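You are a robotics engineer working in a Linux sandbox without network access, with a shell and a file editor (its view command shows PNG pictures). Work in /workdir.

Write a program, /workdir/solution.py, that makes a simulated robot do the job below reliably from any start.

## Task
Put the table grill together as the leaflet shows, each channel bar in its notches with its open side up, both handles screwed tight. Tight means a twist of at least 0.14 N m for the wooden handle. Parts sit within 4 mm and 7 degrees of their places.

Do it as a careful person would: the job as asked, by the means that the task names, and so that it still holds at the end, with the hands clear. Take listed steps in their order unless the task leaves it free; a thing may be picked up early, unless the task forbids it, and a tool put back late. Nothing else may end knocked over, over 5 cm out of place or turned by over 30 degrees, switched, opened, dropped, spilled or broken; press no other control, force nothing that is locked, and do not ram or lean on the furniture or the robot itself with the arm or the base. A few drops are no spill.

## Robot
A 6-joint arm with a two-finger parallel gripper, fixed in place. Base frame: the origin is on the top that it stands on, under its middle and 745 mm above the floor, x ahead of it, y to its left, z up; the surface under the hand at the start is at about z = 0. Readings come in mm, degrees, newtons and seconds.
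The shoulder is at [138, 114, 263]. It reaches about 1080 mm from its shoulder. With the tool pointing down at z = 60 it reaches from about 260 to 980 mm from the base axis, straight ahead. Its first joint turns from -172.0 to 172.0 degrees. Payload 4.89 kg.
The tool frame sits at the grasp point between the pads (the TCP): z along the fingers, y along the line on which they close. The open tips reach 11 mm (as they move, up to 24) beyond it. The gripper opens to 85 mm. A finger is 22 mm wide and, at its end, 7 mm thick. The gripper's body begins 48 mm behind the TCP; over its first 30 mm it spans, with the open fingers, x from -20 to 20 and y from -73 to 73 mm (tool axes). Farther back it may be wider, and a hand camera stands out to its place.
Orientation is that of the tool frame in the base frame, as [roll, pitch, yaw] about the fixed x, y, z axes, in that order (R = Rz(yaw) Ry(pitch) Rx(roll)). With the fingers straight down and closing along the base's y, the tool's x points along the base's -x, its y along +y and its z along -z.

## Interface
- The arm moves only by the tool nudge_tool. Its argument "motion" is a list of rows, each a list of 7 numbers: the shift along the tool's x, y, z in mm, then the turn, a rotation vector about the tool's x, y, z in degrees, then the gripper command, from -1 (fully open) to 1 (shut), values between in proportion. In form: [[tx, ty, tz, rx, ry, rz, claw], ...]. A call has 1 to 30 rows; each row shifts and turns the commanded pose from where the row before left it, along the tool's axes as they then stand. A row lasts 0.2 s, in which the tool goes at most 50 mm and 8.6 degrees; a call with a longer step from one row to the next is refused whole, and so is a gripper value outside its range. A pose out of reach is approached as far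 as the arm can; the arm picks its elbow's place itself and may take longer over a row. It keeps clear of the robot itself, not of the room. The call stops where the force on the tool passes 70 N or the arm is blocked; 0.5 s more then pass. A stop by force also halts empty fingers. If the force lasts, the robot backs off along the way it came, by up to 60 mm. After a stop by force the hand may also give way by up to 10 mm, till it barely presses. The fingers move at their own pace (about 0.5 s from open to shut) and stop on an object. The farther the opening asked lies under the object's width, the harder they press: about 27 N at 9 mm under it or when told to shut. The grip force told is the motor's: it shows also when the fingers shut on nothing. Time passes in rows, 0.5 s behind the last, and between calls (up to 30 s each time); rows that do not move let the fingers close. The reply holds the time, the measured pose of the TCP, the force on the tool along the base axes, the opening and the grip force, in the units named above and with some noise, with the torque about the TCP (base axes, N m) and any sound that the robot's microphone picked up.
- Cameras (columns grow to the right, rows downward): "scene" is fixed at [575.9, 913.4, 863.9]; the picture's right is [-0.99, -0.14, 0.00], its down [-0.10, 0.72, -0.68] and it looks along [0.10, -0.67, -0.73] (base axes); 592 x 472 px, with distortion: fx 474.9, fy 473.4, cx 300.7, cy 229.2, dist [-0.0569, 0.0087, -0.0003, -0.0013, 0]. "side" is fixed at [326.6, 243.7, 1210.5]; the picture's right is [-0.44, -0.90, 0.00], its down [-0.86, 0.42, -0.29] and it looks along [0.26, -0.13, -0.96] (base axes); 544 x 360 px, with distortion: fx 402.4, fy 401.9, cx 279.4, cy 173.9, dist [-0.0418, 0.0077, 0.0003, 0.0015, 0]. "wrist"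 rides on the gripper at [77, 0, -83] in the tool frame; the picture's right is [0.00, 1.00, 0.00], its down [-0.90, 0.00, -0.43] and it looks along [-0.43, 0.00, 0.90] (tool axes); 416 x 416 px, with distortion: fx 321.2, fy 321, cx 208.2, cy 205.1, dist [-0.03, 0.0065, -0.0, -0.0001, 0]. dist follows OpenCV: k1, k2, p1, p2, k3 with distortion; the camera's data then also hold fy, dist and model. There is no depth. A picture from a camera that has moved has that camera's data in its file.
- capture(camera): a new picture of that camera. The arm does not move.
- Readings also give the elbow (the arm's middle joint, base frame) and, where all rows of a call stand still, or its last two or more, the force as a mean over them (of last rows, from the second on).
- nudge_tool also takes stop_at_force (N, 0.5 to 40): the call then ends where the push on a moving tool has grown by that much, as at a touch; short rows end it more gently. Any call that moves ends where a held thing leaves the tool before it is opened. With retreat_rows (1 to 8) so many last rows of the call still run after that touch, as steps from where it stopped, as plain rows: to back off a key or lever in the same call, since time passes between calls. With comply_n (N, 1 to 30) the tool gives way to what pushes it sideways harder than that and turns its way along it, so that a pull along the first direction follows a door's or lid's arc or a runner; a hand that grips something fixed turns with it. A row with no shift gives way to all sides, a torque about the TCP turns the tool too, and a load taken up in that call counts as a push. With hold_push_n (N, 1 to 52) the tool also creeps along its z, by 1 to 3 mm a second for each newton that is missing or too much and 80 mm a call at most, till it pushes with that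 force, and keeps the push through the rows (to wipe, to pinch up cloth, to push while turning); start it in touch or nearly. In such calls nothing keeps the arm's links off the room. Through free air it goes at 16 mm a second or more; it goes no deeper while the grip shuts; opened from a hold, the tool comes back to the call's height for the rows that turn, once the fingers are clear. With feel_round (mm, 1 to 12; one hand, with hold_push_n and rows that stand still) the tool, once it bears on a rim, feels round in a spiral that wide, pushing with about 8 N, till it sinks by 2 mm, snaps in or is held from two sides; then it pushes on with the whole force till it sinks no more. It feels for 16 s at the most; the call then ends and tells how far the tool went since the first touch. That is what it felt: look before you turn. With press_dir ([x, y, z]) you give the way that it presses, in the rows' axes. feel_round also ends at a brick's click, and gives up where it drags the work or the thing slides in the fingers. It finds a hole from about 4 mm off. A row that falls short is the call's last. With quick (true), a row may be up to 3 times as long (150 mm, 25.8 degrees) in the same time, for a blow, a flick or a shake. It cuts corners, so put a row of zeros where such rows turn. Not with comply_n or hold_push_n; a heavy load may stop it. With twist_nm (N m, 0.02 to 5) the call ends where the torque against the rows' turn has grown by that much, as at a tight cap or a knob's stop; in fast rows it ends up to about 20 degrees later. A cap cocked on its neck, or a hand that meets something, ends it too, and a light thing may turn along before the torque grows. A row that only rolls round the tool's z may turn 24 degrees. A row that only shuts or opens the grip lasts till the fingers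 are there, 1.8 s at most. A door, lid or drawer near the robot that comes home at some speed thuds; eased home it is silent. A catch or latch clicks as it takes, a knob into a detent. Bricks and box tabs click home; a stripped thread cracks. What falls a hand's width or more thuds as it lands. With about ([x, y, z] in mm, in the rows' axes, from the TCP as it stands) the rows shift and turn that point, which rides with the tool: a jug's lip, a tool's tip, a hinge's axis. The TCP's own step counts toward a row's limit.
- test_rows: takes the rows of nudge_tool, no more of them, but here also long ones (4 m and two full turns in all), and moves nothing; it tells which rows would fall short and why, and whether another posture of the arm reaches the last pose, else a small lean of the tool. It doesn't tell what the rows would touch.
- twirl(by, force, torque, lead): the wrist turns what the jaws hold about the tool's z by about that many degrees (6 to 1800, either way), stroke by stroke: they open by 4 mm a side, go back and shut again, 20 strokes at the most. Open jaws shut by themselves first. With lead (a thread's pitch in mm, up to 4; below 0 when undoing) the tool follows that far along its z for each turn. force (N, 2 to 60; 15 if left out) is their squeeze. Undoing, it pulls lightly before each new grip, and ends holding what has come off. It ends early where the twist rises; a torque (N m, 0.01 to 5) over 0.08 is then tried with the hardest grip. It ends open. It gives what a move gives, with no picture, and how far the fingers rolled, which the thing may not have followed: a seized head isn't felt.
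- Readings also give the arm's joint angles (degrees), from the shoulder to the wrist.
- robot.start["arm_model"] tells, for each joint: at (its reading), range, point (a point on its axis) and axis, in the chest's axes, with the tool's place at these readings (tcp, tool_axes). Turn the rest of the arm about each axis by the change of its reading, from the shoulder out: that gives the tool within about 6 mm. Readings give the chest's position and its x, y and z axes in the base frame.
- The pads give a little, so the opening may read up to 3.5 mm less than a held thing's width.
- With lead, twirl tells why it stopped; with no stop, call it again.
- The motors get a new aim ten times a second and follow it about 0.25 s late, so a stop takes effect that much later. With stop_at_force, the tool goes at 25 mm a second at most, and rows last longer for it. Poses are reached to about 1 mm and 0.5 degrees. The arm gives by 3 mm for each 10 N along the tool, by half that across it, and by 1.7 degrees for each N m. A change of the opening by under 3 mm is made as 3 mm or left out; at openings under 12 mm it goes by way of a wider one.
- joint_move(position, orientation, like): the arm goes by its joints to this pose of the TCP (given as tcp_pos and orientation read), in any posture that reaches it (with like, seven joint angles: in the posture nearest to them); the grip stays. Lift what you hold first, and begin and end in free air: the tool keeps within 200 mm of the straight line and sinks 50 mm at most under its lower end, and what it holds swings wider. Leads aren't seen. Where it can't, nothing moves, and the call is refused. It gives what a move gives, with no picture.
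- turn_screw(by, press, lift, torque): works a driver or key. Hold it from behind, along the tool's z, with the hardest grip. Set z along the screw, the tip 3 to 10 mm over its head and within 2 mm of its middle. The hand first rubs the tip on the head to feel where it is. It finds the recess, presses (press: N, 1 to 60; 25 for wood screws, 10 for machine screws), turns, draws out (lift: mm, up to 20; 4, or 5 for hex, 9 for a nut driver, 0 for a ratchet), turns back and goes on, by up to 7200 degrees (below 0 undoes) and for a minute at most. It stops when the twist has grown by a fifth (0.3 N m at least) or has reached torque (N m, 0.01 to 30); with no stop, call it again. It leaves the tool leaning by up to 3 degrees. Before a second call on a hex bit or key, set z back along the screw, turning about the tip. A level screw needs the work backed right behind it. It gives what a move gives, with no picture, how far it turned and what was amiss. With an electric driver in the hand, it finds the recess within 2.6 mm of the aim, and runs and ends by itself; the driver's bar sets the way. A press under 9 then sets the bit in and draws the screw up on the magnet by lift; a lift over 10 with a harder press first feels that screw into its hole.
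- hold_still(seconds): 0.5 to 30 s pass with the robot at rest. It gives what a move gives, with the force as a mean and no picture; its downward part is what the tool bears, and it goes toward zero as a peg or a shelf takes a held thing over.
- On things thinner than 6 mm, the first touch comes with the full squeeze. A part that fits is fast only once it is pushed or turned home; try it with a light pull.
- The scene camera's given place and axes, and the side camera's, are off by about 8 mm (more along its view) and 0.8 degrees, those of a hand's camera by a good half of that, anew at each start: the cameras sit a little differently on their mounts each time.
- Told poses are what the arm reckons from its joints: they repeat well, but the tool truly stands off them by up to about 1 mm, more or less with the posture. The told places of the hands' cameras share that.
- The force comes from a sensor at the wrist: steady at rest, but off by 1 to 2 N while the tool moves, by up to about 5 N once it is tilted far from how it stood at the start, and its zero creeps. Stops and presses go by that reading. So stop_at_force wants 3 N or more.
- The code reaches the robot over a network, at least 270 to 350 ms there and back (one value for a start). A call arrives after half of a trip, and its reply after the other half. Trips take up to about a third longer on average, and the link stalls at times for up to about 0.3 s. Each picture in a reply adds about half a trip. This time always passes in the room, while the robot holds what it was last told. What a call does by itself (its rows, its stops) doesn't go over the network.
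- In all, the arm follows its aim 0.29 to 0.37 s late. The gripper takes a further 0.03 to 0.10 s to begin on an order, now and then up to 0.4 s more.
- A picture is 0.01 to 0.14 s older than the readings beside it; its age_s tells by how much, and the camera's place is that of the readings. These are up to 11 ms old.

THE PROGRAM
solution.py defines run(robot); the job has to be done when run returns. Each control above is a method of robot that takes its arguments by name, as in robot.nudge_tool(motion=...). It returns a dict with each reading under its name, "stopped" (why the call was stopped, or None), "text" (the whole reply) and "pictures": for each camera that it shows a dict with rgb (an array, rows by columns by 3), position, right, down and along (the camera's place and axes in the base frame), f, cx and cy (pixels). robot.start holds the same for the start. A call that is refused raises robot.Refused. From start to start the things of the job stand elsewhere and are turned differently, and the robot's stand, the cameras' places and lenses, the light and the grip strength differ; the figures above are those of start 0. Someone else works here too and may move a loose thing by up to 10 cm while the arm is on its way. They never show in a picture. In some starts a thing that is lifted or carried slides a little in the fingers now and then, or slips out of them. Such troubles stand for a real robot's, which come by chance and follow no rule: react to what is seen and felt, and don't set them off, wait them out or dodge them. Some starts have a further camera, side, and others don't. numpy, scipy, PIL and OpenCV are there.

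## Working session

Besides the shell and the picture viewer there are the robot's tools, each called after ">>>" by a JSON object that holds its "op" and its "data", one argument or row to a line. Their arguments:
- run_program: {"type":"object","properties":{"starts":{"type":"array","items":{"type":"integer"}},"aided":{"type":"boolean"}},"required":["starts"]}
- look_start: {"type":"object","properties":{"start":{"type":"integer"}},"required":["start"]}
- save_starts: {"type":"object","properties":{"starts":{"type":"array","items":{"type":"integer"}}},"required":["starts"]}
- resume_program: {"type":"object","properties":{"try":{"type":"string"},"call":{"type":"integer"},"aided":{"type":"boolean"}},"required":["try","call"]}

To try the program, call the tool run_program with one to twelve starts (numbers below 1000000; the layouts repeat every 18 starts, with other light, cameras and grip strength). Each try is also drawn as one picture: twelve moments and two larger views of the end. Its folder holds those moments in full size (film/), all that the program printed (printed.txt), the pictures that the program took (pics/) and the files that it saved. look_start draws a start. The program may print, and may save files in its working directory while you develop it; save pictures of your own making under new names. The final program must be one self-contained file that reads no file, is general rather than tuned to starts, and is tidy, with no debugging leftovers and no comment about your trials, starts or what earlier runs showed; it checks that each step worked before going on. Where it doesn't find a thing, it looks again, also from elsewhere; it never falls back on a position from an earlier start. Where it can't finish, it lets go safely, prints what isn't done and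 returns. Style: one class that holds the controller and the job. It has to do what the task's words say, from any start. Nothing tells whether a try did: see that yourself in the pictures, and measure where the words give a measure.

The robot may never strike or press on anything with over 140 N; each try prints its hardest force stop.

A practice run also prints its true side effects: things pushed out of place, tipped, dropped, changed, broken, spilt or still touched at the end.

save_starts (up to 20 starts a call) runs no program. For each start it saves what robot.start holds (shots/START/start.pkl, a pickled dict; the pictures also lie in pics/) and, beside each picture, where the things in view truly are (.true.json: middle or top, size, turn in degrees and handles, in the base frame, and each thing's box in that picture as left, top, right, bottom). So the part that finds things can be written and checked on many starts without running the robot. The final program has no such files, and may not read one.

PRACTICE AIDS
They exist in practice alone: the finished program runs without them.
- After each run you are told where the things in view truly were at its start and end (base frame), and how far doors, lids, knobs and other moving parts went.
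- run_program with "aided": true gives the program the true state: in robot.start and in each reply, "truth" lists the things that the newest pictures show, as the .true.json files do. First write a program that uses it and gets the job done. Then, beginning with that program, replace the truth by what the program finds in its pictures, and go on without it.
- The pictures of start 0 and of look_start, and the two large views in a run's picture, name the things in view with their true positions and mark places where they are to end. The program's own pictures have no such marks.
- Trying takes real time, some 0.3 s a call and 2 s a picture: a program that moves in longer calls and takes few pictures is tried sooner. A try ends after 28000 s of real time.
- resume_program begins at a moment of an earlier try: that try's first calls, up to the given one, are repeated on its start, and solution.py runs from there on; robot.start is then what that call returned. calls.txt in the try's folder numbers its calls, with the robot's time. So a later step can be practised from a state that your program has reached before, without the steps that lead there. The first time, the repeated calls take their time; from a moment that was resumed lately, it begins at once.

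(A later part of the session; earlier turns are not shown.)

View /workdir/v/m.png

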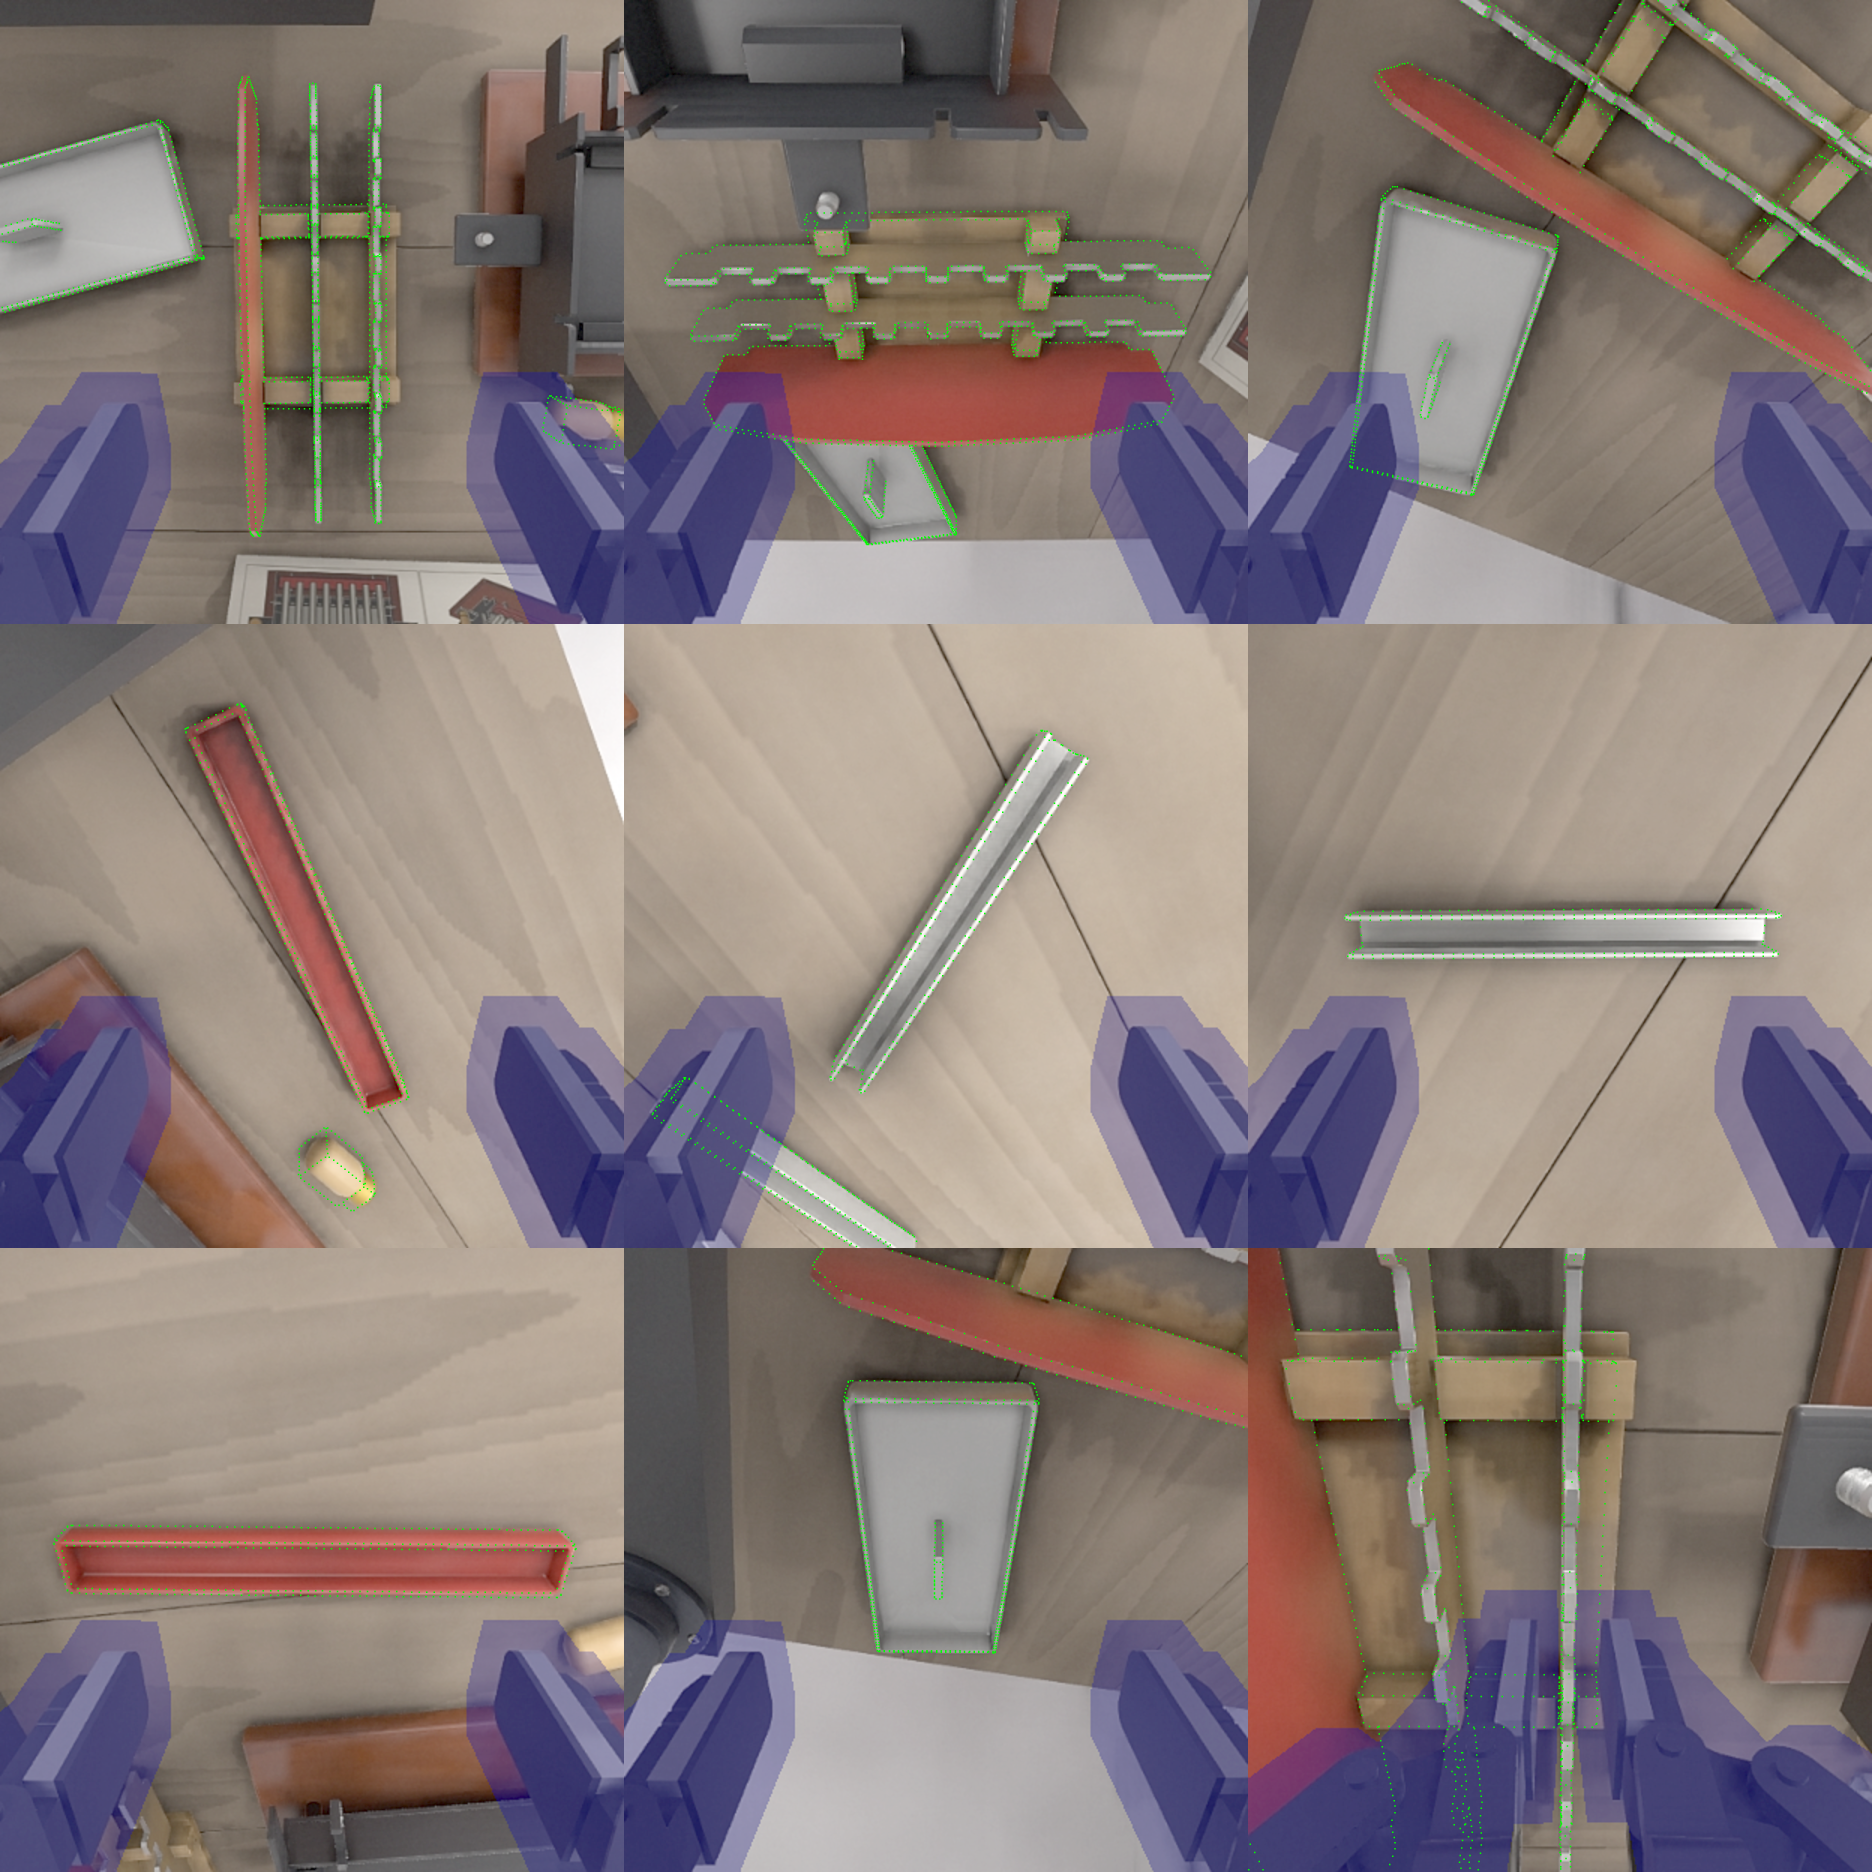

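```bash
cd /workdir; ls; cat src/a_head.py
```

```text
dev
kin0.py
main.py
mont.py
pics
runs
shots
solution.py
src
start0
summ.py
v
"""Puts the table grill together in the leaflet's order.

The parts are found by colour and placed by fitting their edges in the hand camera's pictures.
Lengths are in mm and angles in degrees. A pose is a 4 x 4 matrix in the base frame. A part's own
frame has its origin under its middle, x along its length and z up.
"""

from functools import lru_cache
from itertools import product
from types import SimpleNamespace

import cv2
import numpy as np
from numpy.linalg import inv, norm
from scipy.ndimage import gaussian_filter1d
from scipy.spatial.transform import Rotation


# ---------------------------------------------------------------------------------------- geometry

def frame(x=0.0, y=0.0, z=0.0, rx=0.0, ry=0.0, rz=0.0):
    """The pose with this position and this roll, pitch and yaw."""
    pose = np.eye(4)
    pose[:3, :3] = Rotation.from_euler("xyz", [rx, ry, rz], degrees=True).as_matrix()
    pose[:3, 3] = x, y, z
    return pose


def steps(start, end):
    """The shift and the rotation vector from one pose to another, in the first one's axes."""
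    change = inv(start) @ end
    return np.r_[change[:3, 3], Rotation.from_matrix(change[:3, :3]).as_rotvec(degrees=True)]


def stepped(start, step):
    """The pose that a shift and a rotation vector lead to."""
    change = np.eye(4)
    change[:3] = np.c_[Rotation.from_rotvec(step[3:], degrees=True).as_matrix(), step[:3]]
    return start @ change


def apply(pose, points):
    """Points given in a pose's frame, in the frame that the pose is given in."""
    return points @ np.swapaxes(pose[..., :3, :3], -1, -2) + pose[..., None, :3, 3]


def raised(pose, height):
    return frame(z=height) @ pose


def heading(pose):
    return np.degrees(np.arctan2(pose[1, 0], pose[0, 0]))


def ramp(value, low, high):
    return np.clip((value - low) / (high - low), 0, 1)


# A shape is a union of boxes, each a matrix that maps the cube with these corners onto the box.
CUBE = np.array(list(product((-1.0, 1.0), repeat=3)))


def box(x0, x1, y0, y1, z0, z1):
    middle = frame((x0 + x1) / 2, (y0 + y1) / 2, (z0 + z1) / 2)
    return middle @ np.diag([(x1 - x0) / 2, (y1 - y0) / 2, (z1 - z0) / 2, 1])


def slab(start, end, depth, width):
    """A box whose upper face runs between two (x, z) points."""
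    dx, dz = np.subtract(end, start)
    slope = frame(start[0], 0, start[1], ry=-np.degrees(np.arctan2(dz, dx)))
    return slope @ box(0, np.hypot(dx, dz), -width / 2, width / 2, -depth, 0)


def pairs(*boxes):
    """The boxes and their mirror images along x."""
    return [np.diag([side, 1, 1, 1]) @ one for one in boxes for side in (1, -1)]


def tray(length, width, wall, height):
    x, y = length / 2, width / 2
    return [box(-x, x, -y, y, 0, wall), *pairs(box(x - wall, x, -y, y, 0, height)),
            box(-x, x, y - wall, y, 0, height), box(-x, x, -y, wall - y, 0, height)]


def distance_to(shape, points):
    """The signed distance of points from a shape."""
    excess = (abs(apply(inv(shape), points)) - 1) * norm(shape[:, None, :3, :3], axis=2)
    return (norm(np.maximum(excess, 0), axis=-1) + np.minimum(excess.max(-1), 0)).min(0)


def hidden_by(shape, eye, points):
    """Which points lie behind a shape as seen from the eye."""
    eyes = apply(inv(shape), eye[None])
    rays = apply(inv(shape), points) - eyes + 1e-9
    limit = 1 - 0.25 / norm(shape[:, None, :3, :3], axis=2)
    near, far = (-limit - eyes) / rays, (limit - eyes) / rays
    enter, leave = np.minimum(near, far).max(-1), np.maximum(near, far).min(-1)
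    return ((enter < leave) & (enter < 1) & (leave > 0)).any(0)


def creases(shape, spacing):
    """Points along a shape's edges, and the edges' directions there."""
    points, directions = [], []
    for one, turn, (a, b) in product(shape, range(3), CUBE[:4, 1:]):
        along, first, second = np.roll(one[:3, :3].T, turn, axis=0)
        count = int(np.ceil(2 * norm(along) / spacing))
        line = one[:3, 3] + a * first + b * second + np.outer((2 * np.arange(count) + 1) / count - 1, along)
        around = [0.1 * (i * first / norm(first) + j * second / norm(second)) for i, j in CUBE[:4, 1:]]
        filled = sum(distance_to(shape, line + side) < 0 for side in around)
        points.append(line[filled % 2 == 1])
        directions.append(np.tile(along / norm(along), (len(points[-1]), 1)))
    return np.vstack(points), np.vstack(directions)


# --------------------------------------------------------------------------------- the kit, the hand

SHAPES = {kind: np.array(boxes) for kind, boxes in {
    "firebox": [
        box(-160, 160, -110, 110, 0, 17.5), box(-134, 134, -54, 84, 37, 41),
        box(-134, 134, -54, -50, 37, 68), box(-134, 134, 80, 84, 37, 68),
        *pairs(box(134, 138, -54, 105, 37, 78.3), box(134, 138, -104, -54, 62, 80),
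               box(134, 138, -54, -37.6, 37, 101), box(134, 138, -32.4, 57.4, 37, 101),
               box(134, 138, 57.4, 105, 37, 83), box(134, 138, 62.6, 91.4, 37, 101),
               box(134, 138, 96.6, 105, 37, 101), box(138, 194, -3, 29, 61, 65),
               box(97, 103, -106, -54, 61, 67.5), box(97, 103, -106, -100, 61, 77.5),
               box(97, 103, -66, -60, 61, 77.5))],
    "rack": [box(-76, 76, -54, 54, 0, 9),
             *pairs(*[box(52, 68, y, y + w, 9, 22) for y, w in ((-54, 9), (-39, 36), (3, 36), (45, 9))])],
    "handle": [box(-27, 13, -14, 14, 0, 28), box(13, 27, -11.5, 11.5, 2.5, 25.5)],
    "pan": [*tray(230, 100, 2, 20), box(-18, 18, -2.5, 2.5, 0, 42)],
    "gutter": tray(267, 32, 3, 18),
    "rail": [box(-133.3, 133.3, -2, 2, 0, 8), box(-149, 149, -2, 2, 8, 24), *pairs(box(122, 149, -2, 2, 24, 34)),
             *[box(x - 6, x + 6, -2, 2, 24, 34) for x in range(-96, 97, 32)]],
    "shield": [box(-133.3, 133.3, -2, 2, 0, 8), box(-149, 149, -2, 2, 8, 50),
               *pairs(slab((0, 81), (80, 78), 40, 4), slab((80, 78), (135, 67.5), 40, 4),
                      slab((135, 67.5), (149, 50), 20, 4))],
    "bar": [box(-85, 85, -6.8, 6.8, 0, 1.7), box(-85, 85, 6.8, 8.5, 1.7, 16), box(-85, 85, -8.5, -6.8, 1.7, 16)],
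}.items()}
EDGES = {kind: creases(shape, 4) for kind, shape in SHAPES.items()}

# How each thing looks from above: (colour, height, x0, x1, y0, y1, weight). A negative weight marks
# a patch beside the thing, where that colour should be missing.
GREY, RED, WOOD, BRASS, TABLE = range(5)


def rim(colour, z, x, y, gap, width, weight):
    """Four patches round a rectangle."""
    return [(colour, z, *patch, weight / 4) for patch in (
        (-x, x, y + gap, y + gap + width), (-x, x, -y - gap - width, -y - gap),
        (x + gap, x + gap + width, -y, y), (-x - gap - width, -x - gap, -y, y))]


LOOKS = {
    "firebox": [(GREY, 55, -130, 130, -48, 78, 0.4), (RED, 17, -158, 158, -108, -60, 0.4),
                (RED, 17, 140, 158, -108, 108, 0.1), (RED, 17, -158, -140, -108, 108, 0.1),
                *rim(RED, 17, 160, 110, 4, 20, -0.6), *rim(GREY, 17, 160, 110, 4, 40, -0.2)],
    "rack": [(WOOD, 12, -74, 74, -52, 34, 0.8), *rim(WOOD, 12, 76, 54, 3, 15, -0.8),
             (RED, 70, -140, 140, 38, 46, 0.4), (RED, 70, -140, 140, -46, -38, -0.2)],
    "handle": [(WOOD, 14, -26, 26, -12, 12, 0.8), (BRASS, 14, 14, 26, -10, 10, 0.2),
               (BRASS, 14, -26, 10, -10, 10, -0.2), *rim(WOOD, 14, 27, 14, 2, 8, -1)],
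    "pan": [(GREY, 12, -113, 113, -48, 48, 1), *rim(GREY, 12, 115, 50, 3, 15, -1)],
    "gutter": [(RED, 10, -132, 132, -15, 15, 1), *rim(RED, 10, 134, 16, 3, 12, -1.2)],
    "bar": [(GREY, 10, -84, 84, -7, 7, 1), *rim(GREY, 10, 85, 9, 2.5, 8, -1.3)],
}


def fingertip(gap):
    """How far the fingertips reach beyond the TCP."""
    return np.interp(gap, [16, 30, 50, 85], [24.3, 23.5, 20.8, 11.3])


def fingers(gap):
    """The shape of the two fingers in the tool frame: pads, their backs and the knuckles."""
    inner, tip = gap / 2, fingertip(gap)
    return frame(rz=90) @ np.array(pairs(
        box(inner, inner + 7.5, -11, 11, tip - 37.5, tip),
        box(inner + 7.5, inner + 13.5, -7.5, 7.5, tip - 55, tip - 7),
        slab((inner + 13.5, tip - 22), (inner + 24, tip - 48), 12, 15),
        slab((inner + 29, tip - 50), (max(inner + 30, 68), -72), 28, 35)))
```

```bash
cd /workdir; cat src/b_class.py src/c_vision.py; cat dev/off.py
```

```text
SYMMETRIC = ("pan", "gutter", "rail", "shield", "bar")


def extent(kind):
    """A thing's half length, half width and height."""
    return apply(SHAPES[kind], CUBE).max((0, 1))


class GrillAssembly:
    def __init__(self, robot):
        self.robot = robot
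        self.reading = robot.start
        self.mounts = {camera: np.eye(4) for camera in robot.start["pictures"]}
        self.tints = {}
        self.shoulder = np.array([60., 0, 263])

    def tool(self):
        return frame(*self.reading["tcp_pos"], *self.reading["orientation"])

    def gap(self):
        return self.reading["finger_gap"]

    # ------------------------------------------------------------------------------------- seeing

    def look(self, camera="wrist"):
        """A new picture with its camera's data."""
        picture = self.robot.capture(camera=camera)["pictures"][camera]
        told = frame(*picture["position"])
        told[:3, :3] = Rotation.from_matrix(np.transpose([picture[k] for k in ("right", "down", "along")])).as_matrix()
        logs = np.log(cv2.GaussianBlur(picture["rgb"].astype(np.float32), (0, 0), 0.7) + 8)
        shades = np.dstack([logs[..., 1], logs[..., 0] - logs[..., 1], logs[..., 1] - logs[..., 2]])
        view = SimpleNamespace(camera=camera, told=told, lens=picture, shades=shades,
                               clear=np.ones(logs.shape[:2], np.uint8))
        if camera == "wrist":
            view.clear = self.unhidden(view, self.tool() @ fingers(self.gap()), 14)
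        return view

    def eye(self, view):
        """The true pose of a view's camera, as far as its mount is known."""
        return view.told @ self.mounts[view.camera]

    def project(self, view, points, eye=None):
        """The pixels of points; those behind the camera land far outside the picture."""
        local = apply(inv(self.eye(view) if eye is None else eye), points)
        x, y = np.moveaxis(np.clip(local[..., :2] / np.maximum(local[..., 2:], 1e-3), -3, 3), -1, 0)
        lens, square = view.lens, x * x + y * y
        k1, k2, p1, p2 = lens["dist"][:4]
        gain = 1 + k1 * np.minimum(square, 1.5) + k2 * np.minimum(square, 1.5) ** 2
        return np.stack([lens["f"] * (x * gain + 2 * p1 * x * y + p2 * (square + 2 * x * x)) + lens["cx"],
                         lens["fy"] * (y * gain + 2 * p2 * x * y + p1 * (square + 2 * y * y)) + lens["cy"]], -1)

    def unhidden(self, view, shape, margin):
        """The mask of a view's pixels that neither the fingers nor this shape cover."""
        covered = np.zeros_like(view.clear)
        for one in shape:
            points = apply(one, CUBE)
            points = (points[:, None] + points[None]).reshape(-1, 3) / 2
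            points = points[apply(inv(self.eye(view)), points)[:, 2] > 15]
            if len(points):
                cv2.fillConvexPoly(covered, cv2.convexHull(self.project(view, points).astype(np.int32)), 1)
        return view.clear & ~cv2.dilate(covered, np.ones((2 * margin + 1,) * 2, np.uint8))

    @staticmethod
    def sample(image, pixels, method=cv2.INTER_LINEAR):
        return cv2.remap(image, pixels.astype(np.float32), None, method)

    def learn_tint(self, views):
        """Finds the table's hue in one camera: that of the warmest large area in the arm's reach."""
        floor = self.grid((self.shoulder[0], self.shoulder[1]), 850, 10)
        hues = np.vstack([self.sample(view.shades, self.project(view, floor), cv2.INTER_NEAREST)[
            self.sample(view.clear, self.project(view, floor), cv2.INTER_NEAREST) > 0] for view in views])[:, 1:]
        tint = hues[np.argsort(hues.sum(1))[int(0.7 * len(hues)):int(0.85 * len(hues))]].mean(0)
        for _ in range(4):
            tint = np.median(hues[norm(hues - tint, axis=1) < 0.08], axis=0)
        self.tints[views[0].camera] = tint

    def colours(self, view):
        """How much each pixel is grey, red, wood, brass or table, from 0 to 1."""
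        red, yellow = np.moveaxis(view.shades[..., 1:] - self.tints[view.camera], -1, 0)
        return np.dstack([ramp(-red - yellow, 0.07, 0.19), ramp(red - 0.5 * yellow, 0.06, 0.18),
                          ramp(yellow - 0.7 * abs(red), 0.03, 0.11), ramp(yellow, 0.33, 0.5),
                          ramp(-np.hypot(red, yellow), -0.1, -0.05)]).astype(np.float32)

    @staticmethod
    def grid(middle, reach, step):
        """A square of points on the table, rows along y and columns along x."""
        offsets = np.arange(-reach, reach + step / 2, step)
        x, y = np.meshgrid(middle[0] + offsets, middle[1] + offsets)
        return np.dstack([x, y, np.zeros_like(x)])

    def chart(self, views, masks, points):
        """The colours at these points, mostly from the steepest views; NaN where none shows them."""
        total = weights = 0
        for view, mask in zip(views, masks):
            pixels, rays = self.project(view, points), self.eye(view)[:3, 3] - points
            weight = self.sample(mask, pixels, cv2.INTER_NEAREST) * (rays[..., 2] / norm(rays, axis=-1)) ** 10
            total = total + weight[..., None].astype(np.float32) * self.sample(self.colours(view), pixels)
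            weights = weights + weight[..., None].astype(np.float32)
        return total / np.where(weights > 0, weights, np.nan)

    def locate(self, kind, views, middle, reach, step, known=(), level=0.0):
        """The likely poses of things of one kind near a place, as (score, pose), the best first."""
        patches = LOOKS[kind]
        size = int(np.ceil(max(np.hypot(max(map(abs, p[2:4])), max(map(abs, p[4:6]))) for p in patches) / step))
        points = self.grid(middle, reach + size * step, step)
        masks = [self.unhidden(view, self.solid(known), 2) for view in views]
        charts = {z: np.nan_to_num(self.chart(views, masks, points + [0, 0, z + level]), nan=0.3)
                  for z in {patch[1] for patch in patches}}
        best, yaws = np.full(points.shape[:2], -1.0, np.float32), np.zeros(points.shape[:2])
        local = self.grid((0, 0), size * step, step)
        for yaw in np.arange(0, 180 if kind in SYMMETRIC else 360, np.clip(130 / size, 3, 6)):
            x, y, _ = np.moveaxis(apply(frame(rz=-yaw), local) / step, -1, 0)
            kernels = {}
            for colour, z, x0, x1, y0, y1, weight in patches:
                inside = (ramp(np.minimum(x - x0 / step, x1 / step - x), -0.5, 0.5)
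                          * ramp(np.minimum(y - y0 / step, y1 / step - y), -0.5, 0.5))
                kernels[colour, z] = kernels.get((colour, z), 0) + weight * inside / inside.sum()
            score = sum(cv2.filter2D(charts[z][..., colour], -1, kernel.astype(np.float32))
                        for (colour, z), kernel in kernels.items())
            yaws[score > best] = yaw
            best = np.maximum(best, score)
        found = []
        best[abs(points[..., :2] - middle[:2]).max(-1) > reach] = -1
        while best.max() > 0.3 and len(found) < 16:
            cell = np.unravel_index(best.argmax(), best.shape)
            pose = frame(*points[cell][:2], level, rz=yaws[cell])
            found.append((float(best[cell]), pose))
            best[(abs(apply(inv(pose), points)[..., :2]) < extent(kind)[:2] + 6).all(-1)] = -1
        return found

    def edge_profiles(self, kind, pose, view, others, offsets):
        """For each visible point on a thing's edges: the picture's edge strength across that edge,
        and how far the edge moves with the six steps of the thing and the six of the camera."""
        eye, (local, directions) = self.eye(view), EDGES[kind]
        points = apply(pose, local)
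        pixels = self.project(view, points)
        along = self.project(view, apply(pose, local + directions)) - pixels
        mask = cv2.erode(view.clear, np.ones((7, 7), np.uint8), borderValue=0)
        seen = self.sample(mask, pixels[None], cv2.INTER_NEAREST)[0] > 0
        seen &= norm(along, axis=1) * norm(points - eye[:3, 3], axis=1) > 0.3 * view.lens["f"]
        seen[seen] = ~hidden_by(np.vstack([pose @ SHAPES[kind], others]), eye[:3, 3], points[seen])
        if not seen.any():
            return np.zeros((0, len(offsets))), np.zeros((0, 12))
        local, points, pixels = local[seen], points[seen], pixels[seen]
        along = along[seen] / norm(along[seen], axis=1, keepdims=True)
        across = along[:, ::-1] * [1, -1]
        lines = pixels[:, None] + offsets[:, None] * across[:, None]
        shades = sum(self.sample(view.shades, lines + k * along[:, None], cv2.INTER_CUBIC) for k in (-1.5, 0, 1.5)) / 3
        strength = norm(np.gradient(shades, offsets, axis=1) * [1, 3, 3], axis=-1)
        strength = strength / (strength + 0.08) * self.sample(mask, lines, cv2.INTER_NEAREST)
        moved = [self.project(view, apply(stepped(pose, step), local)) for step in 0.1 * np.eye(6)]
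        moved += [self.project(view, points, stepped(eye, step)) for step in 0.1 * np.eye(6)]
        return strength, ((np.array(moved) - pixels) * across).sum(-1).T / 0.1

    def fit(self, kind, pose, views, spread, others=(), mount_spread=(0,) * 6):
        """Moves a thing, within about the spread of its six steps, until its edges lie on those in
        the views; with a mount spread, the camera's mount is corrected too. Gives the pose and how
        well the edges agree, from 0 to 1."""
        spread, camera = np.r_[spread, mount_spread], views[0].camera
        mount, others = self.mounts[camera], self.solid(others)
        state, result, agreement = np.zeros(12), pose, 0.0
        for reach, blurs in ((40, (5, 2.5, 1.2)), (8, (1.2,))):
            offsets = np.arange(-reach, reach + 0.1, 0.5)
            strength, slopes = map(np.vstack, zip(*[self.edge_profiles(kind, result, view, others, offsets)
                                                    for view in views]))
            if len(strength) < 12:
                break
            change, agreement = self.align(strength, slopes * spread, offsets, state, blurs)
            state = state + change
            result = stepped(pose, (state * spread)[:6])
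            self.mounts[camera] = stepped(mount, (state * spread)[6:])
        return result, agreement

    @staticmethod
    def align(strength, slopes, offsets, state, blurs):
        """The change of the state (in spreads) that brings most edge points onto strong edges."""
        rows, change = np.arange(len(strength)), np.zeros(len(state))

        def columns(shifts):
            return np.clip(np.rint(2 * (shifts - offsets[0])).astype(int), 0, len(offsets) - 1)

        _, gains, directions = np.linalg.svd(slopes, full_matrices=False)
        for blur in blurs:
            soft = gaussian_filter1d(strength, 2 * blur, axis=1) - 0.5 * gaussian_filter1d(strength, 6 * blur, axis=1)
            for direction in 3 * list(directions[gains > 1]):
                pace = min(0.3 * blur / abs(slopes @ direction).max(), 0.2)
                trials = change + np.outer(np.arange(-40, 41) * pace, direction)
                scores = soft[rows, columns(trials @ slopes.T)].sum(1) - 0.15 * ((state + trials) ** 2).sum(1)
                change = trials[scores.argmax()]
        before, after = np.roll(strength, 1, axis=1), np.roll(strength, -1, axis=1)
        peaks = strength * ((strength > before) & (strength >= after))
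        places = offsets + 0.25 * (after - before) / np.maximum(2 * strength - before - after, 1e-6)
        for width in (1.5, 1.2, 1.0, 0.8, 0.8, 0.8):
            votes = peaks * np.exp(-0.5 * ((offsets - (slopes @ change)[:, None]) / width) ** 2)
            weights, targets = 0.5 * votes.max(1) ** 2, places[rows, votes.argmax(1)]
            change = np.linalg.solve(slopes.T * weights @ slopes + np.eye(len(state)),
                                     slopes.T @ (weights * np.where(weights > 1e-4, targets, 0)) - state)
        return change, float(votes.max(1).mean())

    @staticmethod
    def solid(things):
        """The shape that these things make together."""
        return np.vstack([np.zeros((0, 4, 4))] + [thing.pose @ SHAPES[thing.kind] for thing in things])
import sys,json,pickle,glob,time; sys.path.insert(0,'/workdir')
from main import *
CAM=np.eye(4); CAM[:3,:3]=Rotation.from_matrix(np.array([[0,1,0],[-0.902,0,-0.432],[-0.432,0,0.902]]).T).as_matrix(); CAM[:3,3]=77,0,-83
KIND={'table grill firebox':'firebox','ember pan':'pan','grease gutter':'gutter','notched rail':'rail','wind shield':'shield','channel bar':'bar','wooden handle':'handle'}
class Fake:
    def __init__(s,i=1): s.start=pickle.load(open(f'/workdir/shots/{i}/start.pkl','rb')); s.pic=None
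    def capture(s,camera): return {'pictures':{camera:s.pic or s.start['pictures'][camera]}}
def view(g,png,gap=85):
    d=json.load(open(png[:-4]+'.json')); d['rgb']=cv2.imread(png)[...,::-1].copy(); g.robot.pic=d
    cam=png[:-4].split('_')[-1]
    if cam=='wrist':
        T=frame(*d['position']); T[:3,:3]=Rotation.from_matrix(np.array([d['right'],d['down'],d['along']]).T).as_matrix(); T=T@inv(CAM)
        g.reading=dict(g.reading,tcp_pos=T[:3,3],orientation=Rotation.from_matrix(T[:3,:3]).as_euler('xyz',degrees=True),finger_gap=gap)
    return g.look(cam)
def thing_of(t):
    k=KIND[t['name']]; yaw=t['yaw']+(90 if k=='bar' else 180 if k=='handle' else 0)
    return SimpleNamespace(kind=k,pose=frame(*t['centre'][:2],t['foot_top_z'][0],rz=yaw))
def truth(i):
    th={}
    for f in glob.glob(f'/workdir/shots/{i%18}/pics/*.true.json'):
        for t in json.load(open(f))['things']: th[(t['name'],tuple(t['centre']))]=t
    out=[thing_of(t) for t in th.values()]
    sh=[t for t in out if t.kind=='shield'][0]; r=min([t for t in out if t.kind=='rail'],key=lambda t:norm(t.pose[:2,3]-sh.pose[:2,3]))
    T=raised(r.pose,-9)
    if steps(T,sh.pose)[1]<0: T=T@frame(rz=180)
    return out+[SimpleNamespace(kind='rack',pose=T)]
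def err(kind,T,P):
    c=[steps(T,P)]+([steps(T,P@frame(rz=180))] if kind in SYMMETRIC else [])
    return min(c,key=lambda s:abs(s[5]))
def overlay(g,v,things,s=2,gamma=0.55,col=(0,255,0)):
    rgb=v.lens['rgb'][...,::-1].copy(); rgb[v.clear==0]=rgb[v.clear==0]*0.6+np.array([40,0,0])
    im=cv2.resize(rgb,None,fx=s,fy=s,interpolation=cv2.INTER_CUBIC); im=(255*(im/255.)**gamma).astype(np.uint8)
    for t in things:
        W=apply(t.pose,EDGES[t.kind][0]); W=W[~hidden_by(g.solid(things),g.eye(v)[:3,3],W)]
        for u,w in (g.project(v,W)+0.5)*s-0.5:
            if 0<=u<im.shape[1]-2 and 0<=w<im.shape[0]-2: im[int(w):int(w)+2,int(u):int(u)+2]=col
    return im
def tile(ims,cols,out='/workdir/v/m.png'):
    H=max(i.shape[0] for i in ims);W=max(i.shape[1] for i in ims)
    ims=[np.pad(i,((0,H-i.shape[0]),(0,W-i.shape[1]),(0,0))) for i in ims]; ims+=[ims[0]*0]*(-len(ims)%cols)
    cv2.imwrite(out,np.vstack([np.hstack(ims[i:i+cols]) for i in range(0,len(ims),cols)]))
np.set_printoptions(suppress=True,linewidth=200,precision=2)
```

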